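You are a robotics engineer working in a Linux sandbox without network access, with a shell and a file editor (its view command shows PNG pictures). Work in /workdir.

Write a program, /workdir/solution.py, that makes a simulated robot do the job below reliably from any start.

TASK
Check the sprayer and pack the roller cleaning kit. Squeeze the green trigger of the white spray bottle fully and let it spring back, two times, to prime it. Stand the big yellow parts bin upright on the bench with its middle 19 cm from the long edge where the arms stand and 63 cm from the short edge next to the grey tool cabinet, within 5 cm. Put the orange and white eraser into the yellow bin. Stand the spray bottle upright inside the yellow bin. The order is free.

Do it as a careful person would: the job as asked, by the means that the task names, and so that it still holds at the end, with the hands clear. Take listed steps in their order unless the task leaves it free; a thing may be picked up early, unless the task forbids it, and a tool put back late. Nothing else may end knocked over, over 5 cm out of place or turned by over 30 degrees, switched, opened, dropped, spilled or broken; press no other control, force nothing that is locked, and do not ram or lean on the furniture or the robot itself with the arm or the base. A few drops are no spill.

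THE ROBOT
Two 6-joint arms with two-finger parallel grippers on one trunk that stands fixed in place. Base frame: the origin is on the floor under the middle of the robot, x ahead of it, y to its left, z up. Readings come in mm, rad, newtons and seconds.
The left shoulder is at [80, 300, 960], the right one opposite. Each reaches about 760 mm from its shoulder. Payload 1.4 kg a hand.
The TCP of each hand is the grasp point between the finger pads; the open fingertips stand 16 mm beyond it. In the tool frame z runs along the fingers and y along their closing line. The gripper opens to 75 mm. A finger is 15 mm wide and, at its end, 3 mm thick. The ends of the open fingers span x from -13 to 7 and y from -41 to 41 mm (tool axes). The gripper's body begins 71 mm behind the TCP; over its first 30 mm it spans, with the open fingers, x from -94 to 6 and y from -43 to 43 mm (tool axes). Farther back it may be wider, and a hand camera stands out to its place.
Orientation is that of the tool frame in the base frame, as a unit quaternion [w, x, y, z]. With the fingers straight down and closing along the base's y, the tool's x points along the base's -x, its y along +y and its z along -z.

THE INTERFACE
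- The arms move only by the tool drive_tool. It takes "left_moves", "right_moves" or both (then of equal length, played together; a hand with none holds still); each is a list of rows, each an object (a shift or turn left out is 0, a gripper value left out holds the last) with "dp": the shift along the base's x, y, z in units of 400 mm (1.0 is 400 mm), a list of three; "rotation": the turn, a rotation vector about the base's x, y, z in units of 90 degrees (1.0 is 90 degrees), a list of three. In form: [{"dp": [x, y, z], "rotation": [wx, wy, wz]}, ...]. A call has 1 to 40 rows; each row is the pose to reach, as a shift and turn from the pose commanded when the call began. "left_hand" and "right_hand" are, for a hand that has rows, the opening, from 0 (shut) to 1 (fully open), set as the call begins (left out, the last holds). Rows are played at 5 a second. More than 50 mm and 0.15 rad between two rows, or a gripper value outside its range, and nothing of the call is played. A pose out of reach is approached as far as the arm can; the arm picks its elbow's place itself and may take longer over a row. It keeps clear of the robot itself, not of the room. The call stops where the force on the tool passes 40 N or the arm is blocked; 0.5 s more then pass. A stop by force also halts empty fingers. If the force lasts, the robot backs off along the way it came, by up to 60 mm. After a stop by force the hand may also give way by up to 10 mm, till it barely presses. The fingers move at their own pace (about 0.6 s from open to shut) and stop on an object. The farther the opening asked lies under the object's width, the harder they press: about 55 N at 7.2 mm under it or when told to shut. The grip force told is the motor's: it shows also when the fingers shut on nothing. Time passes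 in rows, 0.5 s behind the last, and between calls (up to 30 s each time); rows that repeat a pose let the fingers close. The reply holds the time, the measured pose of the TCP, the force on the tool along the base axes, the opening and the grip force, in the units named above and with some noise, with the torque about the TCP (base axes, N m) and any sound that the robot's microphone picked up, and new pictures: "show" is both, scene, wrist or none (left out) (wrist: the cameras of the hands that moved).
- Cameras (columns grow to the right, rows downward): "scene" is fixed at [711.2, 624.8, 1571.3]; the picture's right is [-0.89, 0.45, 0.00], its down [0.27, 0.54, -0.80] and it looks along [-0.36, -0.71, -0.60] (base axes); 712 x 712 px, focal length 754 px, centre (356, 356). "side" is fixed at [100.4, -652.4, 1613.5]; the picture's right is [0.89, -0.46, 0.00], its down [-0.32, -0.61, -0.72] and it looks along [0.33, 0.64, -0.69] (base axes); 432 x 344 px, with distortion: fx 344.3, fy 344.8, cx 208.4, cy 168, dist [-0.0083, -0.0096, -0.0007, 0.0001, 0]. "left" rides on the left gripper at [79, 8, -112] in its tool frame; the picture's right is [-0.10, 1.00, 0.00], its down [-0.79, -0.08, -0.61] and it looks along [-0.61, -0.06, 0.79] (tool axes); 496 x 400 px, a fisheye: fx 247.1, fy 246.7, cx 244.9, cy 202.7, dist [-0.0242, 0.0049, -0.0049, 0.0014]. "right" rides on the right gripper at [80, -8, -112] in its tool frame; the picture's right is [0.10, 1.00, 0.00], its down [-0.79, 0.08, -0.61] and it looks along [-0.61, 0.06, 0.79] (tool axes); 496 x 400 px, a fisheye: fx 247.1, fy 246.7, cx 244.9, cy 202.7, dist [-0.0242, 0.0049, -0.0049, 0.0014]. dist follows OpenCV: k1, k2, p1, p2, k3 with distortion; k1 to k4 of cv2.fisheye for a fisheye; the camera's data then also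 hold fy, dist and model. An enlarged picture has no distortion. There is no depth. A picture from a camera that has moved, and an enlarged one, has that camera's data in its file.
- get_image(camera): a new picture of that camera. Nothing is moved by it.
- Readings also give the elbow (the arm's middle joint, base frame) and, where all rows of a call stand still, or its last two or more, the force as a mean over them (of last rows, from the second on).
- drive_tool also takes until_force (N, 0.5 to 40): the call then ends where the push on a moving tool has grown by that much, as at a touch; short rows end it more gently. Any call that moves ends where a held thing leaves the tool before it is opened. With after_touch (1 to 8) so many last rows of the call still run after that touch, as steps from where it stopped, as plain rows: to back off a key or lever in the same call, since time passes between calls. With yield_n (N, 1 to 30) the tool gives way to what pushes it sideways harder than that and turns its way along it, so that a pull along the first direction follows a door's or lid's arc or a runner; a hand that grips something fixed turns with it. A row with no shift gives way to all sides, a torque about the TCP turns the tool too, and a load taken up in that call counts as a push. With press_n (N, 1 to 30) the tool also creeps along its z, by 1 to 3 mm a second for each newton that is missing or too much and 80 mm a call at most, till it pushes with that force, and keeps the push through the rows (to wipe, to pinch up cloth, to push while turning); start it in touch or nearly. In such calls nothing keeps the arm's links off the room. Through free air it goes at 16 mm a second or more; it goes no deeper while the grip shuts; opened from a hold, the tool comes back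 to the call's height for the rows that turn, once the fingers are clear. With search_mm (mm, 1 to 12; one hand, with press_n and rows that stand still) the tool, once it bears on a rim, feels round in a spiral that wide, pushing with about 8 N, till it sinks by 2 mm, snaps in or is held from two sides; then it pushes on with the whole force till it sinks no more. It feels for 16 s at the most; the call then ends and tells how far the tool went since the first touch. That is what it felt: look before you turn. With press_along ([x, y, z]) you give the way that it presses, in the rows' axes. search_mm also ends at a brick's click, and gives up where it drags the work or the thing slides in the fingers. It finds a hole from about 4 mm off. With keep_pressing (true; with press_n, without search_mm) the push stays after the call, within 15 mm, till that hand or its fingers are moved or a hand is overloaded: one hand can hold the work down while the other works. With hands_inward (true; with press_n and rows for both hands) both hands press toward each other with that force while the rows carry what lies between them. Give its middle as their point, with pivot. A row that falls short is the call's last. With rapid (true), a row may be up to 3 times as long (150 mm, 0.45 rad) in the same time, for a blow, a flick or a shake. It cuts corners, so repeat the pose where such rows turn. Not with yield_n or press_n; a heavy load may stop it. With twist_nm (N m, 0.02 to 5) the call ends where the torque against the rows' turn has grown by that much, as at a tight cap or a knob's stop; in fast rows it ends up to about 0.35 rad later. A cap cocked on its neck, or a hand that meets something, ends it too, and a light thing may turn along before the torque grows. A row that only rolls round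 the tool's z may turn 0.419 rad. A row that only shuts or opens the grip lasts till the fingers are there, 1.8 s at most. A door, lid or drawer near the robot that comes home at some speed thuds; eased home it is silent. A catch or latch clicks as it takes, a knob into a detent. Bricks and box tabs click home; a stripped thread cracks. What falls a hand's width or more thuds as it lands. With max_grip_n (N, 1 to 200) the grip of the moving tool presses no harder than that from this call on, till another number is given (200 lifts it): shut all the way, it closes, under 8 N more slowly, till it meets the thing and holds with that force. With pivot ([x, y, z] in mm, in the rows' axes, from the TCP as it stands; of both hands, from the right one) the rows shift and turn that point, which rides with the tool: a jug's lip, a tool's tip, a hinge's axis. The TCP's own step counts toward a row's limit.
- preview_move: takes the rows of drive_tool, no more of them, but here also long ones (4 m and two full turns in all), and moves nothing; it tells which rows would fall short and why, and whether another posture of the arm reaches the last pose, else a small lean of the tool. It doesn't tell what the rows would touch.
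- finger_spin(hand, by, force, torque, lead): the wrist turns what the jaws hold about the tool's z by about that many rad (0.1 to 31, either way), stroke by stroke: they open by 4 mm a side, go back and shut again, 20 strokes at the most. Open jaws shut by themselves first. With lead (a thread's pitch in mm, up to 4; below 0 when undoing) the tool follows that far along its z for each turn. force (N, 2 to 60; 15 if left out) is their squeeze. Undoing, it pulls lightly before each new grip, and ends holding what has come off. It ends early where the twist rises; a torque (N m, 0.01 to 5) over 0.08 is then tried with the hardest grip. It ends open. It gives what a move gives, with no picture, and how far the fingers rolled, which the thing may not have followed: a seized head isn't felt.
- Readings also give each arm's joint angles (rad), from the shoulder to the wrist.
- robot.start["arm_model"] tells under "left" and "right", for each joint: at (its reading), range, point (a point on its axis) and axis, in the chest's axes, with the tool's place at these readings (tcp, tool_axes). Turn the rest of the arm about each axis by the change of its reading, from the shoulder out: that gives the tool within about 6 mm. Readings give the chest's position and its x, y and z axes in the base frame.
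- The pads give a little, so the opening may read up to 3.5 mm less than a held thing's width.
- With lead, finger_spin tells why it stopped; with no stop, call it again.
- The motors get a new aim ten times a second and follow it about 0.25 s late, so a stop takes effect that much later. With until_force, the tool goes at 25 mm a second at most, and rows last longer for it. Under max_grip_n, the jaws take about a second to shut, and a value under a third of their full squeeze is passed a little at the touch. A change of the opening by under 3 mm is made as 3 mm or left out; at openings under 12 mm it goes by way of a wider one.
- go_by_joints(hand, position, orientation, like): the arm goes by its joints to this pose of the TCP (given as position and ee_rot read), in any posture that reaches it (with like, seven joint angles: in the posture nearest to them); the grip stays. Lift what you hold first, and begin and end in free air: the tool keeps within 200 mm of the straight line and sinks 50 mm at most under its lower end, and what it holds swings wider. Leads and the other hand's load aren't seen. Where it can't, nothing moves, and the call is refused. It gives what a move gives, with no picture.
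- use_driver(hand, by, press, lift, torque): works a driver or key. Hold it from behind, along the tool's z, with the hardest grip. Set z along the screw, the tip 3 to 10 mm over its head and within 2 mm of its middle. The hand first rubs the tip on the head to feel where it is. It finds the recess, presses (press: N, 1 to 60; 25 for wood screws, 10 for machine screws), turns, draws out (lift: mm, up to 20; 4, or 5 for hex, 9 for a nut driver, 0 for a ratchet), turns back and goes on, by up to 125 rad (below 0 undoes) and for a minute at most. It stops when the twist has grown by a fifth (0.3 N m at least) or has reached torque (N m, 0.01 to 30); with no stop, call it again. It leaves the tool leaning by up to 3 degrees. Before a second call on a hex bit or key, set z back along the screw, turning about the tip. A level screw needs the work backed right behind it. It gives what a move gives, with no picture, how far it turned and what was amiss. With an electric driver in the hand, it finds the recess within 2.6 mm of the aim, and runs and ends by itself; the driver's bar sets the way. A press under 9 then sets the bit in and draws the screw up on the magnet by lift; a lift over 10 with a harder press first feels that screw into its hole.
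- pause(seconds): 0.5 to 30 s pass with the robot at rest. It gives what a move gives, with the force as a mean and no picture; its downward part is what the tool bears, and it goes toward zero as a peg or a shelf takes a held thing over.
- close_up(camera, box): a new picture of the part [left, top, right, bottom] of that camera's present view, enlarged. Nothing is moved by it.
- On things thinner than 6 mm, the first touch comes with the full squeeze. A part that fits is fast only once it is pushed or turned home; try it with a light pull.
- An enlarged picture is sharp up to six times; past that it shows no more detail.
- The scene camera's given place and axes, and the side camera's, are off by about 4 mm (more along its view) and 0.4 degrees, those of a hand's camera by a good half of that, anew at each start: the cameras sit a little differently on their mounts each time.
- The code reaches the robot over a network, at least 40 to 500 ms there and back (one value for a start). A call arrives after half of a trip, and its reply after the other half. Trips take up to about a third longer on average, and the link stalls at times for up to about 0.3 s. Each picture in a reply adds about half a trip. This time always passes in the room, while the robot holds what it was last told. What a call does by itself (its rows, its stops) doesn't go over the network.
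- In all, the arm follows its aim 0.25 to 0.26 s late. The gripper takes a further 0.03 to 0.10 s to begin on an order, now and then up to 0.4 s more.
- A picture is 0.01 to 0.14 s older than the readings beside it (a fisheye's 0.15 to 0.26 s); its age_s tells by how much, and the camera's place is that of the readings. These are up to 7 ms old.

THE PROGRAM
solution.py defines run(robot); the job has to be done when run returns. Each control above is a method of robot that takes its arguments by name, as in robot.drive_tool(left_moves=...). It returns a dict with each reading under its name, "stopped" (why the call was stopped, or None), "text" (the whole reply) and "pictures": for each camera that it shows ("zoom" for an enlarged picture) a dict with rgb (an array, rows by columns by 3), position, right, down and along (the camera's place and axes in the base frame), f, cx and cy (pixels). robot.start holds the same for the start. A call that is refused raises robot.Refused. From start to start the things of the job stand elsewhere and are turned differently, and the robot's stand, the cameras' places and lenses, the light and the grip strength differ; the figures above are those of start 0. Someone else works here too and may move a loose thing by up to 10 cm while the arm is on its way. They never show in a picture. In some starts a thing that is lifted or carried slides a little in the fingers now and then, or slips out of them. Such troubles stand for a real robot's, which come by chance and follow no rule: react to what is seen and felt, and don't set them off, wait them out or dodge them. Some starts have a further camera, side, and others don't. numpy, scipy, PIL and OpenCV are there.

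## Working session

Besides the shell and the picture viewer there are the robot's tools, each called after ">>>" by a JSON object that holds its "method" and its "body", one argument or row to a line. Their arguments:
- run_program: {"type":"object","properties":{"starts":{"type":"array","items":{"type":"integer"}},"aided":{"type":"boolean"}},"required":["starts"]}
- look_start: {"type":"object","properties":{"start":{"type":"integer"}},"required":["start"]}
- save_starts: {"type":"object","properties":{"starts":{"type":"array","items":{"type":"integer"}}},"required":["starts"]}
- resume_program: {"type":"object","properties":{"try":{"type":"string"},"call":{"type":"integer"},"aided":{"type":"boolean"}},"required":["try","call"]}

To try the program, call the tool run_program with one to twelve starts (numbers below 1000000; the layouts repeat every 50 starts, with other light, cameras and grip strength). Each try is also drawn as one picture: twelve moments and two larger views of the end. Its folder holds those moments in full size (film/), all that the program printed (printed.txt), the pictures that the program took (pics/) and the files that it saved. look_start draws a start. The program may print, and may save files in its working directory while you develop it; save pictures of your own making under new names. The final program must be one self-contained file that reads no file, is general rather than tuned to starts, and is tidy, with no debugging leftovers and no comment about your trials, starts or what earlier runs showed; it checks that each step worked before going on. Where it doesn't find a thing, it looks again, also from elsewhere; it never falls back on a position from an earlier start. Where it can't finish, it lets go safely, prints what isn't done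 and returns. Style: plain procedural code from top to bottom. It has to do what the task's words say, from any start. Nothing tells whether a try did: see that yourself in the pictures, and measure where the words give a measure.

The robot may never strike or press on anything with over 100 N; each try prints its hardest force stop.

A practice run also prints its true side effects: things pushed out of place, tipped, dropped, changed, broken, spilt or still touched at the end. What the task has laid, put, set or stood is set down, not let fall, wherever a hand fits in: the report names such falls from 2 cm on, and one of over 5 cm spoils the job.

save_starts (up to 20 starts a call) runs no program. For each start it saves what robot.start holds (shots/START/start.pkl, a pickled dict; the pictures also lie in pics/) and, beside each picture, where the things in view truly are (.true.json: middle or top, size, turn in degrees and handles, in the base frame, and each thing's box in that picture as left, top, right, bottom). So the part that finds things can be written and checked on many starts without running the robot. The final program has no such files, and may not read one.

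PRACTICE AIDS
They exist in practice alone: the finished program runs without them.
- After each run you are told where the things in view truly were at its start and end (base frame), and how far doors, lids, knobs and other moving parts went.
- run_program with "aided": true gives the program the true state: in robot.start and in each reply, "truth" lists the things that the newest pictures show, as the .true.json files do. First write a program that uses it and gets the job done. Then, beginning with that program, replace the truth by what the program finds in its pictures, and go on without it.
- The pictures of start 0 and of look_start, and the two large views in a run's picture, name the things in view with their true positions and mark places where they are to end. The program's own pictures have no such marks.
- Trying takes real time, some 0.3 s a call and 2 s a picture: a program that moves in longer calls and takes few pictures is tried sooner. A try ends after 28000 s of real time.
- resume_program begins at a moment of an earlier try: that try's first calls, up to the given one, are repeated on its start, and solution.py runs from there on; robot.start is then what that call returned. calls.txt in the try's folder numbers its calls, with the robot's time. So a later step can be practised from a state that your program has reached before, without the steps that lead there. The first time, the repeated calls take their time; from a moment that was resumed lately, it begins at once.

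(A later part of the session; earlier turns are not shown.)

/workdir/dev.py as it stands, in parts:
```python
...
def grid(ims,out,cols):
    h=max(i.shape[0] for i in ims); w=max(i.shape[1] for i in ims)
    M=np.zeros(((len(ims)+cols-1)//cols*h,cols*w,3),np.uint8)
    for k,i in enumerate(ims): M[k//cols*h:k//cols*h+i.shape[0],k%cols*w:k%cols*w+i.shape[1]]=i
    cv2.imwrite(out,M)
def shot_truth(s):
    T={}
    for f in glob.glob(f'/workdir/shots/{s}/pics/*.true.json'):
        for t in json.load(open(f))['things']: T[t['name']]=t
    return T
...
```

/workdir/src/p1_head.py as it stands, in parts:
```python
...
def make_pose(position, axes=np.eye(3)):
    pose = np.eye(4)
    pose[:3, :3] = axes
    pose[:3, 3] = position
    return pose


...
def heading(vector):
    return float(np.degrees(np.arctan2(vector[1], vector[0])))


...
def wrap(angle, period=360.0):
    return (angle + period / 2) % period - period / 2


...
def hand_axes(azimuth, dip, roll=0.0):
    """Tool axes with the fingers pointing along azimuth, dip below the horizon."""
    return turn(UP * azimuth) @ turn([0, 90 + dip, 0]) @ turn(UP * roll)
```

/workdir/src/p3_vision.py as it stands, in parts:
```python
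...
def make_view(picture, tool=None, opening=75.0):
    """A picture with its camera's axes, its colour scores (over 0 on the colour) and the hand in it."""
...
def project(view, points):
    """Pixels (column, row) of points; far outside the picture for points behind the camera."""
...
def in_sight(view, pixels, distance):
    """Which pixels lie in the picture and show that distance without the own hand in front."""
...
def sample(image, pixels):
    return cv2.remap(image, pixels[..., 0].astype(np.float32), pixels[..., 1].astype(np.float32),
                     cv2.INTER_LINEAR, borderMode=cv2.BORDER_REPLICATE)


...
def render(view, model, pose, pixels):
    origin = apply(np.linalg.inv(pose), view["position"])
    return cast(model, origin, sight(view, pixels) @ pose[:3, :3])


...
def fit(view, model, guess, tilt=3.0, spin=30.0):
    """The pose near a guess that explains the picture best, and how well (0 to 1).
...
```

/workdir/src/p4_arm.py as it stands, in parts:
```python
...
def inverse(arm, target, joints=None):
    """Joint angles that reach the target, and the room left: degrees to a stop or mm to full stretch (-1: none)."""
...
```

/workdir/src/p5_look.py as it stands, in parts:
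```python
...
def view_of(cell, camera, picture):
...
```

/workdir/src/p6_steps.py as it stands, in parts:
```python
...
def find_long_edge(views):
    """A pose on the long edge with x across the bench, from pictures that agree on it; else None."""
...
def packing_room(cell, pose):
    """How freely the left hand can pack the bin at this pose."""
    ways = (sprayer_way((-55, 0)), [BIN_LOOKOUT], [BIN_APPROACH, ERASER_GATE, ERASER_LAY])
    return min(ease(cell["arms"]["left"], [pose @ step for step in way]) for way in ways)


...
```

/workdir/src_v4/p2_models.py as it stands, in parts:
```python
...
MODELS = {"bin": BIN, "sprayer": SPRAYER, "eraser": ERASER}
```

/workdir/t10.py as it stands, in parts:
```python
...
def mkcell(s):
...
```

```bash
cd /workdir && cat t10.py | head -40; cat dev.py | head -50; cat t37.py
```

```text
from dev import *
import time
def mkcell(s):
    start=pickle.load(open(f'shots/{s}/start.pkl','rb')); T=shot_truth(s)
    class R: pass
    R.start=start; hands=('left','right')
    cell={"robot":R,"now":start,"arms":{h:read_arm(start,h) for h in hands},"mounts":{h:np.zeros(3) for h in hands}}
    k=[n for n in T if 'strip' in n][0]; sx,sy=(T[k].get('centre') or T[k]['top'])[:2]
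    cell['goal']=packing_place(cell,np.array([sx+60,sy-220,860.])); cell['true']=np.array([sx+60,sy-220]); cell['edge']=sx-130; cell['bench']=make_pose([sx-130,0,860])
    cell['places']={'bin':true_pose(T,'parts bin'),'sprayer':true_pose(T,'cleaner spray'),'eraser':true_pose(T,'eraser')}
    return cell
if __name__=='__main__':
  import dev
  for s in range(20):
    cell=mkcell(s); b=find_long_edge([view_of(cell,c,p) for c,p in cell['robot'].start['pictures'].items()]); t=time.time()
    out='%2d edge %4.1f %4.1f'%(s,b[0,3]-cell['edge'],heading(b[:3,0]))
    out+=' spr %.0f work %.0f'%(easiest(cell,'sprayer',END_GRIPS+SIDE_GRIPS,SPRAYER_STOPS)[1],working_room(cell,cell['places']['sprayer']))
    cell['places'].pop('sprayer')
    g,r=easiest(cell,'eraser',ERASER_GRIPS,ERASER_STOPS); out+=' eraser %.0f #%d'%(r,[i for i,x in enumerate(ERASER_GRIPS) if x is g][0])
    for k in range(4):
        if bin_is_placed(cell): break
        msg=[]; dev.note=lambda *a: msg.append(a)
        g,way=plan_bin_move(cell); cell['places']['bin']=way[-1]
        out+=' | %.0f g%d %.0f>%.0f'%(msg[-1][-1],[i for i,x in enumerate(WALL_GRIPS) if x is g][0],heading(way[0][:3,0]),heading(way[-1][:3,0]))
    print(out,'pack %.0f'%packing_room(cell,way[-1]),'lay',[round(ease(cell['arms']['left'],[way[-1]@p],[(BIN,way[-1])])) for p in (BIN_APPROACH,ERASER_GATE,ERASER_LAY)],'nearer %.0f'%np.linalg.norm(cell['goal'][:2,3]-cell['true']),'%.1fs'%(time.time()-t))
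import pickle,cv2,numpy as np,glob,json,os
for f in sorted(glob.glob('/workdir/src/p[0-9]*.py')): exec(compile(open(f).read(),f,'exec'))
def true_pose(T,name,z=860):
    t=T[name]; c=np.array([*t['centre'][:2],z])
    if name=='cleaner spray':
        y=t['yaw']+180; return make_pose(c-3*direction(y),turn(UP*y))
    return make_pose(c,turn(UP*(t['yaw']-(90 if name=='parts bin' else 0))))
def toolpose(r,h):
    q=r[h+'_ee_rot']; return make_pose(r[h+'_position'],Rotation.from_quat([q[1],q[2],q[3],q[0]]).as_matrix())
def draw(view,model,pose,k=1,crop=True,txt='',size=360):
    im=view['rgb'][:,:,::-1].copy()
    pts,pix,nrm=outline(view,model,pose)
    if crop:
        m=apply(pose,model['middle']); c=project(view,m); h=1.3*model['radius']/pixel_size(view,m)
        k=size/(2*h); A=np.array([[k,0,size/2-k*c[0]],[0,k,size/2-k*c[1]]]); im=cv2.warpAffine(im,A,(size,size),flags=cv2.INTER_CUBIC); pix=pix*k+A[:,2]
    for p in pix: cv2.circle(im,tuple(int(round(x*8)) for x in p),6,(255,0,255),-1,cv2.LINE_AA,3)
    cv2.putText(im,txt,(3,14),0,0.5,(0,255,255),1)
    return im
def grid(ims,out,cols):
    h=max(i.shape[0] for i in ims); w=max(i.shape[1] for i in ims)
    M=np.zeros(((len(ims)+cols-1)//cols*h,cols*w,3),np.uint8)
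    for k,i in enumerate(ims): M[k//cols*h:k//cols*h+i.shape[0],k%cols*w:k%cols*w+i.shape[1]]=i
    cv2.imwrite(out,M)
def shot_truth(s):
    T={}
    for f in glob.glob(f'/workdir/shots/{s}/pics/*.true.json'):
        for t in json.load(open(f))['things']: T[t['name']]=t
    return T
np.set_printoptions(precision=1,suppress=True,linewidth=200)
def note(*a): pass
_inbin=note_keep=note_seat=note_move=note_picture=note_fit=note_look=note_rest=note
def logview(l):
    h=l['name']
    if h in('left','right'):
        tool=toolpose(l['r'],h); v=make_view(l['pic'],tool,l['r'][h+'_opening']); v['position']+=tool[:3,:3]@l['mounts'][h]
        return v
    return make_view(l['pic'])
def bottle_truth(T):
    b,t=T['cleaner spray'],T['cleaner spray trigger']
    y=unit(np.array(t['axis'],float)); d=np.array(t['pivot'])-b['centre']; d-=y*(d@y)
    a=unit(d); c=np.cross(y,a)
    for s in (1,-1):
        ang=np.arctan2(33,113); z=a*np.cos(ang)+s*c*np.sin(ang); x=a*np.sin(ang)-s*c*np.cos(ang)
        if s==1 or z[2]>best[2,2]: best=np.array([x,np.cross(z,x),z]).T
    return make_pose(np.array(b['centre'])-best@[3,0,135],best)
from t10 import *
import sys, dev
from multiprocessing import Pool
base=mkcell(0)
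def one(seed):
    r=np.random.default_rng(seed); cell=dict(base); dist=seed%2
    sx=r.choice([460,510,510]); sy=r.choice([100,150,150,200])
    cell['bench']=make_pose([sx-130,0,860]); cell['goal']=packing_place(cell,np.array([sx+60,sy-220,860.])+[*r.normal(0,7,2),0])
    def jolt(): 
        return direction(r.uniform(0,360))*r.uniform(50,100)*dist
    def P(x,y,yaw): return make_pose([sx+x,sy+y,860],turn(UP*yaw))
    while True:
        b=shifted(P(r.uniform(-55,85),r.uniform(-545,-315),r.choice([0,90,180,270])+r.uniform(-4,4)),jolt())
        s=shifted(P(r.uniform(-45,130),r.uniform(-45,230),r.uniform(0,360)),jolt())
        e=shifted(P(r.uniform(-112,35),r.uniform(-115,155),r.uniform(0,360)),jolt())
        if level_gap(s,e)>85 and e[0,3]>sx-115 and s[0,3]>sx-80 and apply(b,box(-116,116,-74,74,0,1))[:,0].min()>sx-140 and distance_to(BIN,b,[e[:3,3]]).min()>40 and distance_to(BIN,b,[s[:3,3]]).min()>60: break
    cell['places']={'bin':b,'sprayer':s,'eraser':e}; out=[]
    work=working_room(cell,s); g,room=easiest(cell,'sprayer',END_GRIPS+SIDE_GRIPS,SPRAYER_STOPS)
    if work<5:
        if room<3: out.append('SPRAYER %.0f at %s %.0f'%(room,s[:2,3].round(),heading(s[:3,0])))
        cell['places']['sprayer']=make_pose([sx+65,420,860],turn(UP*55))
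    g,room=easiest(cell,'eraser',ERASER_GRIPS,ERASER_STOPS)
    if room<3: out.append('ERASER %.0f at %s %.0f'%(room,e[:2,3].round(),heading(e[:3,0])))
    n=0
    try:
        for n in range(5):
            if bin_is_placed(cell): break
            g,way=plan_bin_move(cell); cell['places']['bin']=nudged(way[-1],np.r_[r.normal(0,4,2),0,0,0,r.normal(0,2)],np.zeros(3))
        if n>=3: out.append('BIN %d moves from %s %.0f'%(n,b[:2,3].round(),heading(b[:3,0])))
    except Failed: out.append('BIN none from %s %.0f (move %d)'%(b[:2,3].round(),heading(b[:3,0]),n))
    return seed,dist,(int(sx),int(sy)),out,n
if __name__=='__main__':
    with Pool(os.cpu_count()) as p: R=p.map(one,range(int(sys.argv[1])))
    for r in sorted(R,key=lambda r:(r[1],r[3])):
        if r[3]: print(*r[:4])
    for d in (0,1): print(d,np.bincount([r[4] for r in R if r[1]==d]))
```

```bash
cd /workdir && head -30 runs/017_start29/calls.txt | awk '{printf "%s %s %s | ", $1,$2,$4}'; ls runs/017_start29/pics | grep png | head -20 | tr '\n' ' '; ls runs/017_start29/film
```

```text
1 3.1 drive_tool | 2 6.2 drive_tool | 3 9.6 drive_tool | 4 9.8 close_up | 5 13.2 drive_tool | 6 13.5 get_image | 7 14.2 get_image | 8 15.4 close_up | 9 19.0 drive_tool | 10 19.2 get_image | 11 21.7 drive_tool | 12 21.9 get_image | 13 25.4 drive_tool | 14 25.6 get_image | 15 28.7 drive_tool | 16 28.9 get_image | 17 29.6 get_image | 18 30.4 get_image | 19 31.7 close_up | 20 35.1 drive_tool | 21 35.3 get_image | 22 37.8 drive_tool | 23 38.0 get_image | 24 41.4 drive_tool | 25 41.6 get_image | 26 44.7 drive_tool | 27 44.9 get_image | 28 45.6 get_image | 29 46.2 get_image | 30 47.4 close_up | 000_left.png 000_right.png 000_scene.png 000_side.png 005_zoom.png 008_scene.png 009_scene.png 010_zoom.png 012_right.png 015_scene.png 017_right.png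 020_scene.png 021_scene.png 022_scene.png 023_zoom.png 025_right.png 028_scene.png 030_right.png 033_scene.png 034_scene.png 00_0s.png
01_22s.png
02_38s.png
03_54s.png
04_70s.png
05_85s.png
06_108s.png
07_123s.png
08_139s.png
09_148s.png
10_156s.png
11_171s.png
```

```bash
cd /workdir && cat > t40.py <<'E'
from t10 import *
S=[s for s in range(32) if s!=28]
for s in S:
    cell=mkcell(s); st=cell['robot'].start; T=shot_truth(s)
    b=find_long_edge([view_of(cell,c,p) for c,p in st['pictures'].items()])
    sl=[round(inverse(cell['arms']['right'],b@make_pose([10,a,180],hand_axes(-22,70)))[1]) for a in(-480,-580,-680)]
    P=cell['places']
    print(s,'edge',cell['edge'],'%.0f'%(b[0,3]-cell['edge']),'goal',cell['true'],'pack %.0f nearer %.0f'%(packing_room(cell,cell['goal']),np.linalg.norm(cell['goal'][:2,3]-cell['true'])),sl,'L',np.round(st['left_position']),'R',np.round(st['right_position']),'spr',P['sprayer'][:2,3].round(),'%.0f'%heading(P['sprayer'][:3,0]),'bin',P['bin'][:2,3],'er',P['eraser'][:2,3],'side' in st['pictures'])
E
python3 t40.py
```

```text
0 edge 330.0 3 goal [520. -70.] pack 32 nearer 6 [18, 13, -1] L [307. 298. 885.] R [ 292. -377.  884.] spr [556. 257.] 105 bin [ 471. -230.] er [449. 255.] True
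1 edge 380.0 8 goal [570. -70.] pack 32 nearer 6 [16, 7, -1] L [397. 303. 885.] R [ 306. -302.  884.] spr [635. 280.] -17 bin [ 530. -270.] er [505. 219.] True
2 edge 380.0 8 goal [ 570. -120.] pack 24 nearer 14 [15, 6, -1] L [397. 300. 885.] R [ 300. -246.  884.] spr [613. 236.] -172 bin [ 475. -340.] er [460.  48.] True
3 edge 380.0 3 goal [570. -70.] pack 32 nearer 6 [16, 7, -1] L [398. 297. 885.] R [ 306. -299.  884.] spr [632. 307.] -106 bin [ 532. -249.] er [447. 109.] True
4 edge 330.0 -1 goal [520. -70.] pack 32 nearer 6 [18, 12, -1] L [308. 298. 886.] R [ 379. -407.  886.] spr [531. 328.] -167 bin [ 459. -229.] er [444. 199.] True
5 edge 380.0 1 goal [570. -70.] pack 32 nearer 6 [16, 8, -1] L [306. 301. 886.] R [ 375. -408.  886.] spr [538. 347.] 120 bin [ 459. -223.] er [480. 196.] True
6 edge 380.0 -3 goal [570. -70.] pack 32 nearer 6 [16, 8, -1] L [306. 300. 885.] R [ 306. -300.  884.] spr [472. 278.] 72 bin [ 532. -217.] er [541.  91.] True
7 edge 380.0 3 goal [570. -70.] pack 32 nearer 6 [16, 8, -1] L [307. 301. 886.] R [ 306. -300.  884.] spr [528. 255.] -156 bin [ 530. -270.] er [481. 117.] True
8 edge 380.0 3 goal [570. -70.] pack 32 nearer 6 [16, 7, -1] L [306. 300. 886.] R [ 380. -410.  886.] spr [542. 286.] -69 bin [ 511. -257.] er [437. 190.] True
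9 edge 380.0 -0 goal [ 570. -120.] pack 24 nearer 14 [16, 8, -1] L [398. 303. 886.] R [ 307. -300.  884.] spr [546. 108.] 63 bin [ 530. -320.] er [418.  -7.] True
10 edge 380.0 5 goal [570. -70.] pack 32 nearer 6 [16, 8, -1] L [307. 300. 886.] R [ 398. -297.  885.] spr [525. 311.] -137 bin [ 589. -173.] er [528. 146.] True
11 edge 380.0 1 goal [570. -70.] pack 32 nearer 6 [16, 8, -1] L [398. 301. 885.] R [ 307. -300.  885.] spr [625. 154.] -172 bin [ 517. -347.] er [418. 209.] True
12 edge 380.0 1 goal [570. -70.] pack 32 nearer 6 [16, 7, -1] L [307. 302. 885.] R [ 306. -300.  885.] spr [503. 198.] 124 bin [ 535. -384.] er [402. 151.] True
13 edge 380.0 0 goal [ 570. -120.] pack 24 nearer 14 [16, 8, -1] L [305. 300. 888.] R [ 382. -412.  888.] spr [568. 320.] 5 bin [ 466. -251.] er [444. 248.] True
14 edge 380.0 -4 goal [570. -70.] pack 32 nearer 6 [16, 7, -1] L [308. 300. 886.] R [ 303. -300.  885.] spr [627. 117.] -148 bin [ 530. -270.] er [404. 253.] True
15 edge 330.0 3 goal [520. -70.] pack 32 nearer 6 [18, 12, -1] L [306. 300. 886.] R [ 378. -409.  885.] spr [459. 220.] 82 bin [ 480. -270.] er [382. 110.] True
16 edge 330.0 -5 goal [520. -70.] pack 32 nearer 6 [18, 13, -1] L [ 306.  302. 1033.] R [ 235. -460. 1034.] spr [582. 130.] 137 bin [ 439. -310.] er [403. 211.] True
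17 edge 380.0 -1 goal [570. -20.] pack 32 nearer 6 [16, 8, -1] L [308. 302. 885.] R [ 307. -301.  885.] spr [492. 286.] 34 bin [ 533. -318.] er [526. 201.] True
18 edge 380.0 7 goal [570. -20.] pack 32 nearer 6 [16, 7, -1] L [397. 297. 888.] R [ 395. -298.  886.] spr [593. 303.] -48 bin [ 574. -292.] er [404. 122.] True
19 edge 330.0 1 goal [520. -20.] pack 29 nearer 6 [18, 12, -1] L [304. 302. 887.] R [ 308. -301.  885.] spr [497. 318.] 19 bin [ 530. -243.] er [382. 279.] True
20 edge 480.0 5 goal [670.  30.] pack 25 nearer 22 [-1, -1, -1] L [398. 297. 886.] R [ 307. -299.  885.] spr [591. 281.] 180 bin [ 576. -207.] er [627. 194.] True
21 edge 380.0 5 goal [570. -20.] pack 32 nearer 6 [16, 6, -1] L [307. 300. 885.] R [ 400. -297.  885.] spr [522. 382.] 38 bin [ 510. -134.] er [454. 216.] True
22 edge 380.0 -2 goal [570. -70.] pack 32 nearer 6 [16, 7, -1] L [303. 300. 890.] R [ 380. -407.  886.] spr [519. 335.] -57 bin [ 468. -158.] er [422.  81.] True
23 edge 380.0 6 goal [570. -70.] pack 32 nearer 6 [16, 7, -1] L [ 305.  300. 1033.] R [ 238. -461. 1034.] spr [601. 266.] -30 bin [ 493. -283.] er [561. 120.] True
24 edge 330.0 2 goal [520. -70.] pack 32 nearer 6 [18, 11, -1] L [498. 301. 883.] R [ 238. -462. 1034.] spr [423. 245.] -8 bin [ 504. -279.] er [429. 135.] True
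25 edge 330.0 5 goal [520. -20.] pack 29 nearer 6 [18, 12, -1] L [307. 298. 885.] R [ 398. -302.  884.] spr [482. 291.] -123 bin [ 440. -283.] er [505. 189.] True
26 edge 380.0 11 goal [570. -70.] pack 32 nearer 6 [15, 4, -1] L [394. 301. 890.] R [ 308. -300.  885.] spr [636. 298.] -123 bin [ 526. -321.] er [555. 146.] True
27 edge 330.0 4 goal [520. -20.] pack 29 nearer 6 [18, 13, -1] L [397. 301. 887.] R [ 388. -221.  886.] spr [586. 256.] 44 bin [ 480. -220.] er [421. 169.] True
29 edge 330.0 2 goal [520. -70.] pack 32 nearer 6 [18, 13, -1] L [378. 408. 885.] R [ 307. -298.  885.] spr [439. 268.] 145 bin [ 495. -259.] er [396. 125.] True
30 edge 380.0 -3 goal [570. -70.] pack 32 nearer 6 [17, 9, -1] L [397. 301. 886.] R [ 303. -301.  884.] spr [628. 296.] 15 bin [ 524. -266.] er [453. 257.] True
31 edge 330.0 2 goal [520. -20.] pack 29 nearer 6 [18, 12, -1] L [398. 303. 899.] R [ 388. -221.  885.] spr [576. 178.] -64 bin [ 480. -220.] er [468. 209.] True
```

View /workdir/runs/017_start29/pics/000_side.png

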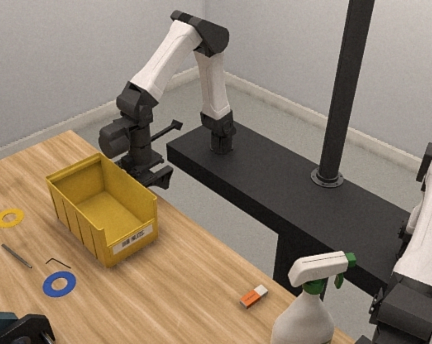

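```bash
cd /workdir && cat runs/017_start29/pics/012_right.json | head -c 900; python3 - <<'E'
from dev import *
ims=[]
for n in ('012','017'):
    im=cv2.imread(f'runs/017_start29/pics/{n}_right.png'); v=make_view(dict(rgb=im[:,:,::-1],right=[1,0,0],down=[0,1,0],along=[0,0,1],position=[0,0,0],f=247))
    m=im.copy(); m[v['wood']>0]=(0,255,0); m[v['yellow']>0]=(255,0,0)
    ims+=[im,m]
grid(ims,'v/a.png',2)
E
```

```text
{"position": [228.0, -441.9, 1117.4], "right": [0.299, 0.9534, -0.0386], "down": [0.5155, -0.1274, 0.8474], "along": [0.803, -0.2733, -0.5296], "f": 247.1, "cx": 244.9, "cy": 202.7, "fy": 246.7, "dist": [-0.0242, 0.0049, -0.0049, 0.0014], "model": "fisheye", "age_s": 0.205}
```

View /workdir/v/a.png

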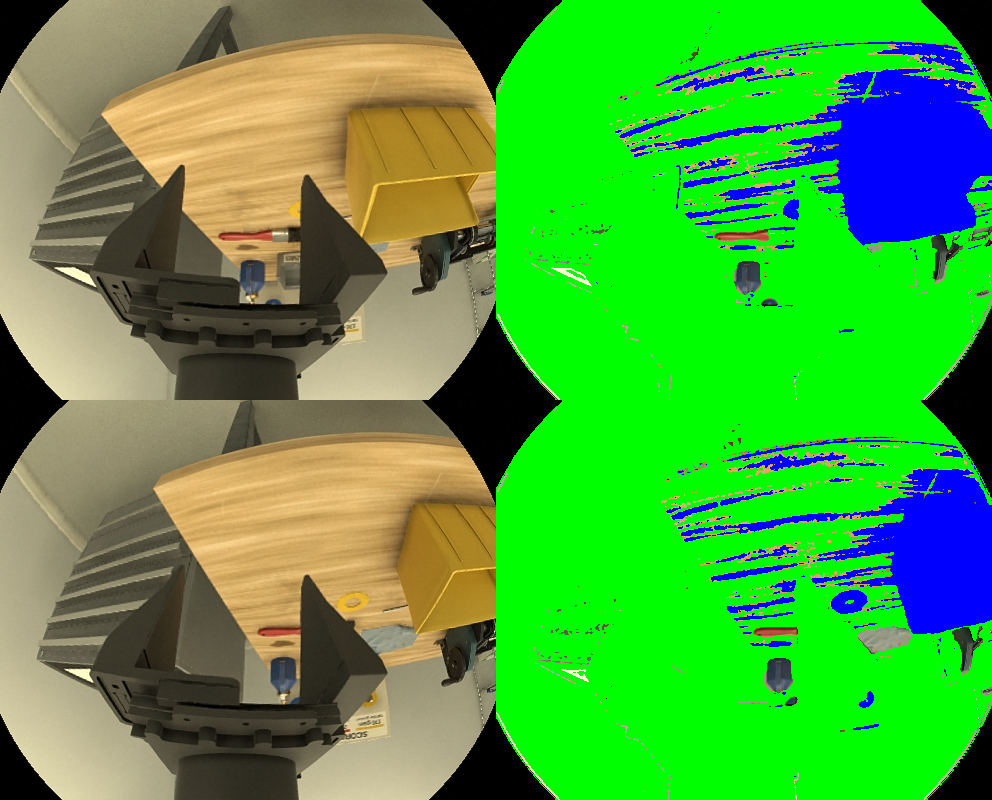

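>>> {"method": "save_starts", "body": {
  "starts": [50,51,52,53,54,55,56,57,58,59,60,61,62,63,64,65,66,67,68,69]
}}

```text
shots/50: start.pkl, pics/000_scene.true.json, pics/000_right.true.json, pics/000_left.true.json, pics/000_side.true.json
shots/51: start.pkl, pics/000_scene.true.json, pics/000_right.true.json, pics/000_left.true.json, pics/000_side.true.json
shots/52: start.pkl, pics/000_scene.true.json, pics/000_right.true.json, pics/000_left.true.json, pics/000_side.true.json
shots/53: start.pkl, pics/000_scene.true.json, pics/000_right.true.json, pics/000_left.true.json, pics/000_side.true.json
shots/54: start.pkl, pics/000_scene.true.json, pics/000_right.true.json, pics/000_left.true.json, pics/000_side.true.json
shots/55: start.pkl, pics/000_scene.true.json, pics/000_right.true.json, pics/000_left.true.json, pics/000_side.true.json
shots/56: start.pkl, pics/000_scene.true.json, pics/000_right.true.json, pics/000_left.true.json, pics/000_side.true.json
shots/57: start.pkl, pics/000_scene.true.json, pics/000_right.true.json, pics/000_left.true.json, pics/000_side.true.json
shots/58: start.pkl, pics/000_scene.true.json, pics/000_right.true.json, pics/000_left.true.json, pics/000_side.true.json
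shots/59: start.pkl, pics/000_scene.true.json, pics/000_right.true.json, pics/000_left.true.json, pics/000_side.true.json
shots/60: start.pkl, pics/000_scene.true.json, pics/000_right.true.json, pics/000_left.true.json, pics/000_side.true.json
shots/61: start.pkl, pics/000_scene.true.json, pics/000_right.true.json, pics/000_left.true.json, pics/000_side.true.json
shots/62: start.pkl, pics/000_scene.true.json, pics/000_right.true.json, pics/000_left.true.json, pics/000_side.true.json
shots/63: start.pkl, pics/000_scene.true.json, pics/000_right.true.json, pics/000_left.true.json, pics/000_side.true.json
shots/64: start.pkl, pics/000_scene.true.json, pics/000_right.true.json, pics/000_left.true.json, pics/000_side.true.json
shots/65: start.pkl, pics/000_scene.true.json, pics/000_right.true.json, pics/000_left.true.json, pics/000_side.true.json
shots/66: start.pkl, pics/000_scene.true.json, pics/000_right.true.json, pics/000_left.true.json, pics/000_side.true.json
shots/67: start.pkl, pics/000_scene.true.json, pics/000_right.true.json, pics/000_left.true.json, pics/000_side.true.json
shots/68: start.pkl, pics/000_scene.true.json, pics/000_right.true.json, pics/000_left.true.json, pics/000_side.true.json
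shots/69: start.pkl, pics/000_scene.true.json, pics/000_right.true.json, pics/000_left.true.json, pics/000_side.true.json
```

>>> {"method": "save_starts", "body": {
  "starts": [70,71,72,73,74,75,76,77,79,80,81,120,121,122,123,124,125,126,127,129]
}}

```text
shots/70: start.pkl, pics/000_scene.true.json, pics/000_right.true.json, pics/000_left.true.json, pics/000_side.true.json
shots/71: start.pkl, pics/000_scene.true.json, pics/000_right.true.json, pics/000_left.true.json, pics/000_side.true.json
shots/72: start.pkl, pics/000_scene.true.json, pics/000_right.true.json, pics/000_left.true.json, pics/000_side.true.json
shots/73: start.pkl, pics/000_scene.true.json, pics/000_right.true.json, pics/000_left.true.json, pics/000_side.true.json
shots/74: start.pkl, pics/000_scene.true.json, pics/000_right.true.json, pics/000_left.true.json, pics/000_side.true.json
shots/75: start.pkl, pics/000_scene.true.json, pics/000_right.true.json, pics/000_left.true.json, pics/000_side.true.json
shots/76: start.pkl, pics/000_scene.true.json, pics/000_right.true.json, pics/000_left.true.json, pics/000_side.true.json
shots/77: start.pkl, pics/000_scene.true.json, pics/000_right.true.json, pics/000_left.true.json, pics/000_side.true.json
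shots/79: start.pkl, pics/000_scene.true.json, pics/000_right.true.json, pics/000_left.true.json, pics/000_side.true.json
shots/80: start.pkl, pics/000_scene.true.json, pics/000_right.true.json, pics/000_left.true.json, pics/000_side.true.json
shots/81: start.pkl, pics/000_scene.true.json, pics/000_right.true.json, pics/000_left.true.json, pics/000_side.true.json
shots/120: start.pkl, pics/000_scene.true.json, pics/000_right.true.json, pics/000_left.true.json, pics/000_side.true.json
shots/121: start.pkl, pics/000_scene.true.json, pics/000_right.true.json, pics/000_left.true.json, pics/000_side.true.json
shots/122: start.pkl, pics/000_scene.true.json, pics/000_right.true.json, pics/000_left.true.json, pics/000_side.true.json
shots/123: start.pkl, pics/000_scene.true.json, pics/000_right.true.json, pics/000_left.true.json, pics/000_side.true.json
shots/124: start.pkl, pics/000_scene.true.json, pics/000_right.true.json, pics/000_left.true.json, pics/000_side.true.json
shots/125: start.pkl, pics/000_scene.true.json, pics/000_right.true.json, pics/000_left.true.json, pics/000_side.true.json
shots/126: start.pkl, pics/000_scene.true.json, pics/000_right.true.json, pics/000_left.true.json, pics/000_side.true.json
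shots/127: start.pkl, pics/000_scene.true.json, pics/000_right.true.json, pics/000_left.true.json, pics/000_side.true.json
shots/129: start.pkl, pics/000_scene.true.json, pics/000_right.true.json, pics/000_left.true.json, pics/000_side.true.json
```

>>> {"method": "save_starts", "body": {
  "starts": [200,201,202,203,204,205,206,207,208,209,210,211,212,213,214,215,216,217,218,219]
}}

```text
shots/200: start.pkl, pics/000_scene.true.json, pics/000_right.true.json, pics/000_left.true.json, pics/000_side.true.json
shots/201: start.pkl, pics/000_scene.true.json, pics/000_right.true.json, pics/000_left.true.json, pics/000_side.true.json
shots/202: start.pkl, pics/000_scene.true.json, pics/000_right.true.json, pics/000_left.true.json, pics/000_side.true.json
shots/203: start.pkl, pics/000_scene.true.json, pics/000_right.true.json, pics/000_left.true.json, pics/000_side.true.json
shots/204: start.pkl, pics/000_scene.true.json, pics/000_right.true.json, pics/000_left.true.json, pics/000_side.true.json
shots/205: start.pkl, pics/000_scene.true.json, pics/000_right.true.json, pics/000_left.true.json, pics/000_side.true.json
shots/206: start.pkl, pics/000_scene.true.json, pics/000_right.true.json, pics/000_left.true.json, pics/000_side.true.json
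shots/207: start.pkl, pics/000_scene.true.json, pics/000_right.true.json, pics/000_left.true.json, pics/000_side.true.json
shots/208: start.pkl, pics/000_scene.true.json, pics/000_right.true.json, pics/000_left.true.json, pics/000_side.true.json
shots/209: start.pkl, pics/000_scene.true.json, pics/000_right.true.json, pics/000_left.true.json, pics/000_side.true.json
shots/210: start.pkl, pics/000_scene.true.json, pics/000_right.true.json, pics/000_left.true.json, pics/000_side.true.json
shots/211: start.pkl, pics/000_scene.true.json, pics/000_right.true.json, pics/000_left.true.json, pics/000_side.true.json
shots/212: start.pkl, pics/000_scene.true.json, pics/000_right.true.json, pics/000_left.true.json, pics/000_side.true.json
shots/213: start.pkl, pics/000_scene.true.json, pics/000_right.true.json, pics/000_left.true.json, pics/000_side.true.json
shots/214: start.pkl, pics/000_scene.true.json, pics/000_right.true.json, pics/000_left.true.json, pics/000_side.true.json
shots/215: start.pkl, pics/000_scene.true.json, pics/000_right.true.json, pics/000_left.true.json, pics/000_side.true.json
shots/216: start.pkl, pics/000_scene.true.json, pics/000_right.true.json, pics/000_left.true.json, pics/000_side.true.json
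shots/217: start.pkl, pics/000_scene.true.json, pics/000_right.true.json, pics/000_left.true.json, pics/000_side.true.json
shots/218: start.pkl, pics/000_scene.true.json, pics/000_right.true.json, pics/000_left.true.json, pics/000_side.true.json
shots/219: start.pkl, pics/000_scene.true.json, pics/000_right.true.json, pics/000_left.true.json, pics/000_side.true.json
```

```bash
cd /workdir && cp -r src src_v5 && cat > t41.py <<'E'
from t10 import *
from multiprocessing import Pool
S=sorted(int(d) for d in os.listdir('shots') if d.isdigit())
def chroma(rgb):
    rgb=cv2.GaussianBlur(rgb.astype(np.float32),(0,0),0.8)+6
    return np.dstack([np.log(rgb[...,0]/rgb[...,1]),np.log(rgb[...,1]/rgb[...,2])])
def neutral(rgb):
    sm=cv2.blur(rgb.astype(np.float32),(5,5))[::3,::3].reshape(-1,3)
    sm=sm[(sm.min(1)>45)&(sm.max(1)<245)]+6
    c=np.log(sm[:,:2]/sm[:,1:])
    w=c.sum(1); lo,hi=np.percentile(w,[4,16])
    return np.median(c[(w>lo)&(w<hi)],0)
def one(s):
    cell=mkcell(s); out=[]
    for cam,p in cell['robot'].start['pictures'].items():
        v=view_of(cell,cam,p); C=chroma(p['rgb']); H,W=C.shape[:2]
        pix=np.stack(np.meshgrid(np.arange(0,W,2.),np.arange(0,H,2.)),-1).reshape(-1,2); r={}
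        for n,m in MODELS.items():
            paint,dist=render(v,m,cell['places'][n],pix); ok=(paint==1); ok&=in_sight(v,pix,dist)
            k=ok.reshape(len(np.arange(0,H,2)),-1).astype(np.uint8)
            if n=='bin': k=cv2.erode(k,np.ones((5,5)))
            r[n]=np.median(C[::2,::2][k>0],0) if k.sum()>12 else np.array([np.nan]*2)
        x,y=np.meshgrid(np.arange(20,250,6.)+cell['edge'],np.arange(-500,700,6.)); P=np.stack([x,y,0*x+860],-1).reshape(-1,3)
        px=project(v,P); ok=in_sight(v,px,1e4)
        r['wood']=np.median(sample(C,px[ok][None])[0],0) if ok.sum()>500 and cam in('scene','side') else np.array([np.nan]*2)
        out.append((s,cam,neutral(p['rgb']),r))
    return out
if __name__=='__main__':
    with Pool(os.cpu_count()) as p: R=sum(p.map(one,S),[])
    pickle.dump(R,open('casts.pkl','wb'))
    np.set_printoptions(precision=2)
    for cam in('scene','side','left','right'):
        N=np.array([r[2] for r in R if r[1]==cam]); print(cam,len(N),'neutral mean',N.mean(0),'sd',N.std(0),'min',N.min(0),'max',N.max(0))
        for n in('wood','bin','sprayer','eraser'):
            X=np.array([r[3][n] for r in R if r[1]==cam]); ok=np.isfinite(X[:,0])
            if ok.sum()>5: print('   ',n,ok.sum(),'raw',np.median(X[ok],0),'sd',X[ok].std(0),'| balanced',np.median((X-N)[ok],0),'sd',(X-N)[ok].std(0),'p3/97',np.percentile((X-N)[ok],[3,97],axis=0).T.ravel())
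    print([(r[0],r[1],r[2]) for r in sorted(R,key=lambda r:-r[2].sum())[:8]])
    print([(r[0],r[1],r[2]) for r in sorted(R,key=lambda r:r[2].sum())[:6]])
E
nproc; time python3 t41.py
```

```text
2
scene 91 neutral mean [-0.04 -0.02] sd [0.04 0.04] min [-0.14 -0.11] max [0.06 0.09]
    wood 91 raw [0.15 0.28] sd [0.04 0.04] | balanced [0.19 0.3 ] sd [0.01 0.01] p3/97 [0.17 0.21 0.28 0.32]
    bin 91 raw [0.19 0.87] sd [0.04 0.1 ] | balanced [0.23 0.9 ] sd [0.02 0.09] p3/97 [0.19 0.26 0.72 1.02]
    sprayer 91 raw [-0.34  0.46] sd [0.19 0.12] | balanced [-0.31  0.5 ] sd [0.18 0.12] p3/97 [-0.51  0.04  0.2   0.6 ]
    eraser 91 raw [0.56 0.66] sd [0.1  0.15] | balanced [0.6  0.71] sd [0.1  0.16] p3/97 [0.26 0.64 0.31 0.87]
side 91 neutral mean [-0.04 -0.03] sd [0.04 0.04] min [-0.14 -0.11] max [0.04 0.05]
    wood 91 raw [0.16 0.28] sd [0.04 0.04] | balanced [0.19 0.3 ] sd [0.01 0.01] p3/97 [0.17 0.21 0.27 0.32]
    bin 91 raw [0.2  0.91] sd [0.05 0.12] | balanced [0.24 0.94] sd [0.02 0.1 ] p3/97 [0.19 0.27 0.69 1.04]
    sprayer 91 raw [-0.25  0.37] sd [0.13 0.1 ] | balanced [-0.2   0.41] sd [0.12 0.09] p3/97 [-0.42  0.01  0.23  0.54]
    eraser 77 raw [0.5  0.55] sd [0.06 0.1 ] | balanced [0.54 0.57] sd [0.05 0.09] p3/97 [0.44 0.6  0.42 0.75]
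left 91 neutral mean [-0.03 -0.  ] sd [0.03 0.04] min [-0.11 -0.08] max [0.06 0.08]
    bin 61 raw [0.25 0.97] sd [0.05 0.21] | balanced [0.29 0.98] sd [0.03 0.21] p3/97 [0.18 0.31 0.23 1.02]
    eraser 41 raw [0.5  0.47] sd [0.19 0.18] | balanced [0.53 0.5 ] sd [0.19 0.17] p3/97 [0.01 0.61 0.03 0.65]
right 91 neutral mean [-0.03 -0.  ] sd [0.05 0.05] min [-0.2  -0.16] max [0.21 0.25]
    bin 71 raw [0.16 0.85] sd [0.06 0.19] | balanced [0.19 0.87] sd [0.04 0.18] p3/97 [0.15 0.23 0.33 1.01]
    eraser 42 raw [0.16 0.25] sd [0.15 0.16] | balanced [0.19 0.29] sd [0.13 0.12] p3/97 [0.15 0.58 0.19 0.65]
[(212, 'right', array([0.21, 0.14], dtype=float32)), (29, 'right', array([0.04, 0.25], dtype=float32)), (29, 'scene', array([0.04, 0.09], dtype=float32)), (77, 'right', array([0.03, 0.1 ], dtype=float32)), (6, 'left', array([0.05, 0.07], dtype=float32)), (56, 'left', array([0.06, 0.05], dtype=float32)), (17, 'left', array([0.02, 0.08], dtype=float32)), (203, 'scene', array([0.06, 0.04], dtype=float32))]
[(73, 'right', array([-0.2 , -0.16], dtype=float32)), (52, 'side', array([-0.14, -0.11], dtype=float32)), (122, 'scene', array([-0.13, -0.09], dtype=float32)), (79, 'scene', array([-0.14, -0.08], dtype=float32)), (15, 'right', array([-0.11, -0.1 ], dtype=float32)), (60, 'scene', array([-0.13, -0.09], dtype=float32))]
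real	2m0.205s
user	3m13.942s
sys	0m29.911s
```

```bash
cd /workdir && cat > t42.py <<'E'
from t41 import *
np.set_printoptions(precision=2)
for f in sorted(glob.glob('runs/017_start29/pics/*right.png'))[:6]+sorted(glob.glob('runs/017_start29/pics/*scene.png'))[:3]: print(f[-14:],neutral(cv2.imread(f)[:,:,::-1]),end=' | ')
rows=[]
for s in S:
    st=pickle.load(open(f'shots/{s}/start.pkl','rb'))
    for cam,p in st['pictures'].items():
        g=p['rgb'].astype(np.float32); m=g.mean(2); ok=m>8
        noise=np.median(np.abs(m-cv2.GaussianBlur(m,(0,0),1.2))[ok])
        e=np.abs(cv2.Sobel(cv2.GaussianBlur(m,(0,0),.7),cv2.CV_32F,1,0)); e2=np.abs(cv2.Sobel(cv2.GaussianBlur(m,(0,0),2.5),cv2.CV_32F,1,0))
        rows.append((s,cam,np.median(m[ok]),noise,np.percentile(e,99.5)/np.percentile(e2,99.5),(g.max(2)>250).mean(),p['f']))
print()
for cam in('scene','side','left','right'):
    R=[r for r in rows if r[1]==cam]
    for k,n in((2,'bright'),(3,'noise'),(4,'sharp'),(5,'clipped')):
        o=sorted(R,key=lambda r:r[k]); print(cam,n,[(r[0],round(float(r[k]),2)) for r in o[:3]],round(float(o[len(o)//2][k]),2),[(r[0],round(float(r[k]),2)) for r in o[-3:]])
ims=[]
for s,cam in((212,'right'),(29,'right'),(73,'right')):
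    rgb=pickle.load(open(f'shots/{s}/start.pkl','rb'))['pictures'][cam]['rgb']; n=neutral(rgb)-[-.035,-.01]
    b=np.clip(rgb*np.exp([-n[0],0,n[1]]),0,255).astype(np.uint8)
    ims.append(np.vstack([cv2.resize(x[:,:,::-1],(372,300)) for x in(rgb,b)]))
grid(ims,'v/a.png',3)
E
python3 t42.py
```

```text
/000_right.png [0.04 0.25] | /012_right.png [0.03 0.21] | /017_right.png [0.03 0.21] | /025_right.png [0.03 0.21] | /030_right.png [0.03 0.21] | /038_right.png [0.03 0.21] | /000_scene.png [0.04 0.09] | /008_scene.png [0.04 0.09] | /009_scene.png [0.04 0.09] | 
scene bright [(23, 81.33), (52, 85.0), (218, 87.33)] 115.67 [(71, 148.33), (74, 151.0), (219, 152.33)]
scene noise [(16, 0.61), (6, 0.64), (13, 0.64)] 1.18 [(29, 1.85), (73, 1.87), (18, 1.93)]
scene sharp [(127, 1.96), (19, 2.02), (74, 2.03)] 2.3 [(24, 2.63), (216, 2.63), (2, 2.69)]
scene clipped [(6, 0.0), (13, 0.0), (14, 0.0)] 0.0 [(57, 0.02), (219, 0.02), (60, 0.02)]
side bright [(56, 79.67), (126, 89.33), (10, 89.67)] 112.67 [(29, 147.33), (122, 149.67), (19, 154.0)]
side noise [(74, 0.84), (65, 0.86), (69, 0.86)] 1.38 [(12, 2.12), (57, 2.2), (31, 2.23)]
side sharp [(63, 2.04), (72, 2.07), (58, 2.08)] 2.26 [(24, 2.54), (80, 2.58), (66, 2.72)]
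side clipped [(2, 0.0), (4, 0.0), (5, 0.0)] 0.0 [(16, 0.01), (26, 0.01), (73, 0.02)]
left bright [(205, 64.33), (6, 66.0), (11, 69.0)] 85.67 [(31, 117.67), (16, 118.0), (27, 120.0)]
left noise [(210, 0.57), (61, 0.61), (55, 0.63)] 1.12 [(59, 1.67), (15, 1.75), (212, 1.77)]
left sharp [(55, 1.75), (58, 1.78), (57, 1.8)] 2.06 [(19, 2.26), (53, 2.34), (24, 2.37)]
left clipped [(0, 0.0), (3, 0.0), (4, 0.0)] 0.0 [(125, 0.0), (121, 0.0), (54, 0.0)]
right bright [(13, 60.0), (23, 61.0), (55, 66.33)] 82.0 [(29, 105.67), (207, 108.33), (211, 115.33)]
right noise [(75, 0.53), (208, 0.58), (21, 0.58)] 1.04 [(209, 1.65), (16, 1.75), (207, 1.84)]
right sharp [(6, 1.67), (53, 1.68), (75, 1.7)] 2.02 [(77, 2.28), (23, 2.28), (81, 2.39)]
right clipped [(0, 0.0), (1, 0.0), (2, 0.0)] 0.0 [(207, 0.0), (29, 0.0), (211, 0.0)]
```

View /workdir/v/a.png

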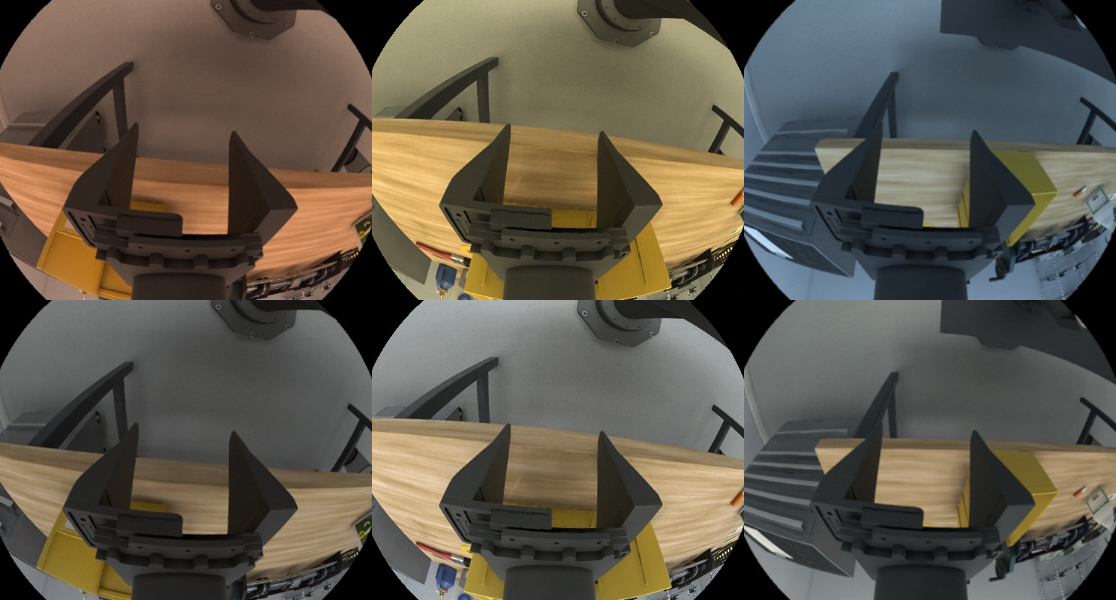

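```bash
cd /workdir && python3 - <<'E'
from dev import *
ims=[]
for s in (24,25,27,29):
    fs=sorted(glob.glob(f'runs/017_start{s}/pics/*_scene.png'))[:2]
    a,b=[cv2.resize(cv2.imread(f),(356,356),interpolation=cv2.INTER_AREA) for f in fs]
    ims.append(np.vstack([a,cv2.addWeighted(a,.5,b,.5,0)]))
grid(ims,'v/a.png',4)
from t10 import mkcell
for s in (24,25,27,29,31):
    cell=mkcell(s); st=cell['robot'].start
    f=sorted(glob.glob(f'runs/017_start{s}/pics/*_scene.png'))[1]
    pic=dict(st['pictures']['scene']); out=[]
    for rgb in (pic['rgb'],cv2.imread(f)[:,:,::-1]):
        v=make_view(dict(pic,rgb=rgb)); out.append([fit(v,MODELS[n],cell['places'][n]) for n in('bin','sprayer')])
    print(s,[(n,(b[0]-a[0])[:2,3],round(wrap(heading(b[0][:3,0])-heading(a[0][:3,0])),1),round(a[1],2),round(b[1],2)) for n,a,b in zip(('bin','spr'),*out)])
E
```

```text
24 [('bin', array([-0.,  0.]), 0.0, np.float64(0.99), np.float64(0.99)), ('spr', array([9.9, 4.7]), -0.4, np.float64(0.93), np.float64(0.12))]
25 [('bin', array([-5.8,  0.4]), 1.0, np.float64(0.73), np.float64(0.97)), ('spr', array([-0.2,  0.2]), 0.4, np.float64(0.83), np.float64(0.8))]
27 [('bin', array([-0.2,  0.2]), -0.1, np.float64(0.72), np.float64(0.97)), ('spr', array([0., 0.]), 0.0, np.float64(0.87), np.float64(0.85))]
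29 [('bin', array([-0.4, -0.3]), -0.5, np.float64(0.76), np.float64(0.92)), ('spr', array([-5.3, -1. ]), -3.1, np.float64(0.59), np.float64(0.8))]
31 [('bin', array([-2.8, -0.4]), -0.3, np.float64(0.75), np.float64(0.98)), ('spr', array([-0.,  0.]), -0.0, np.float64(0.81), np.float64(0.81))]
```

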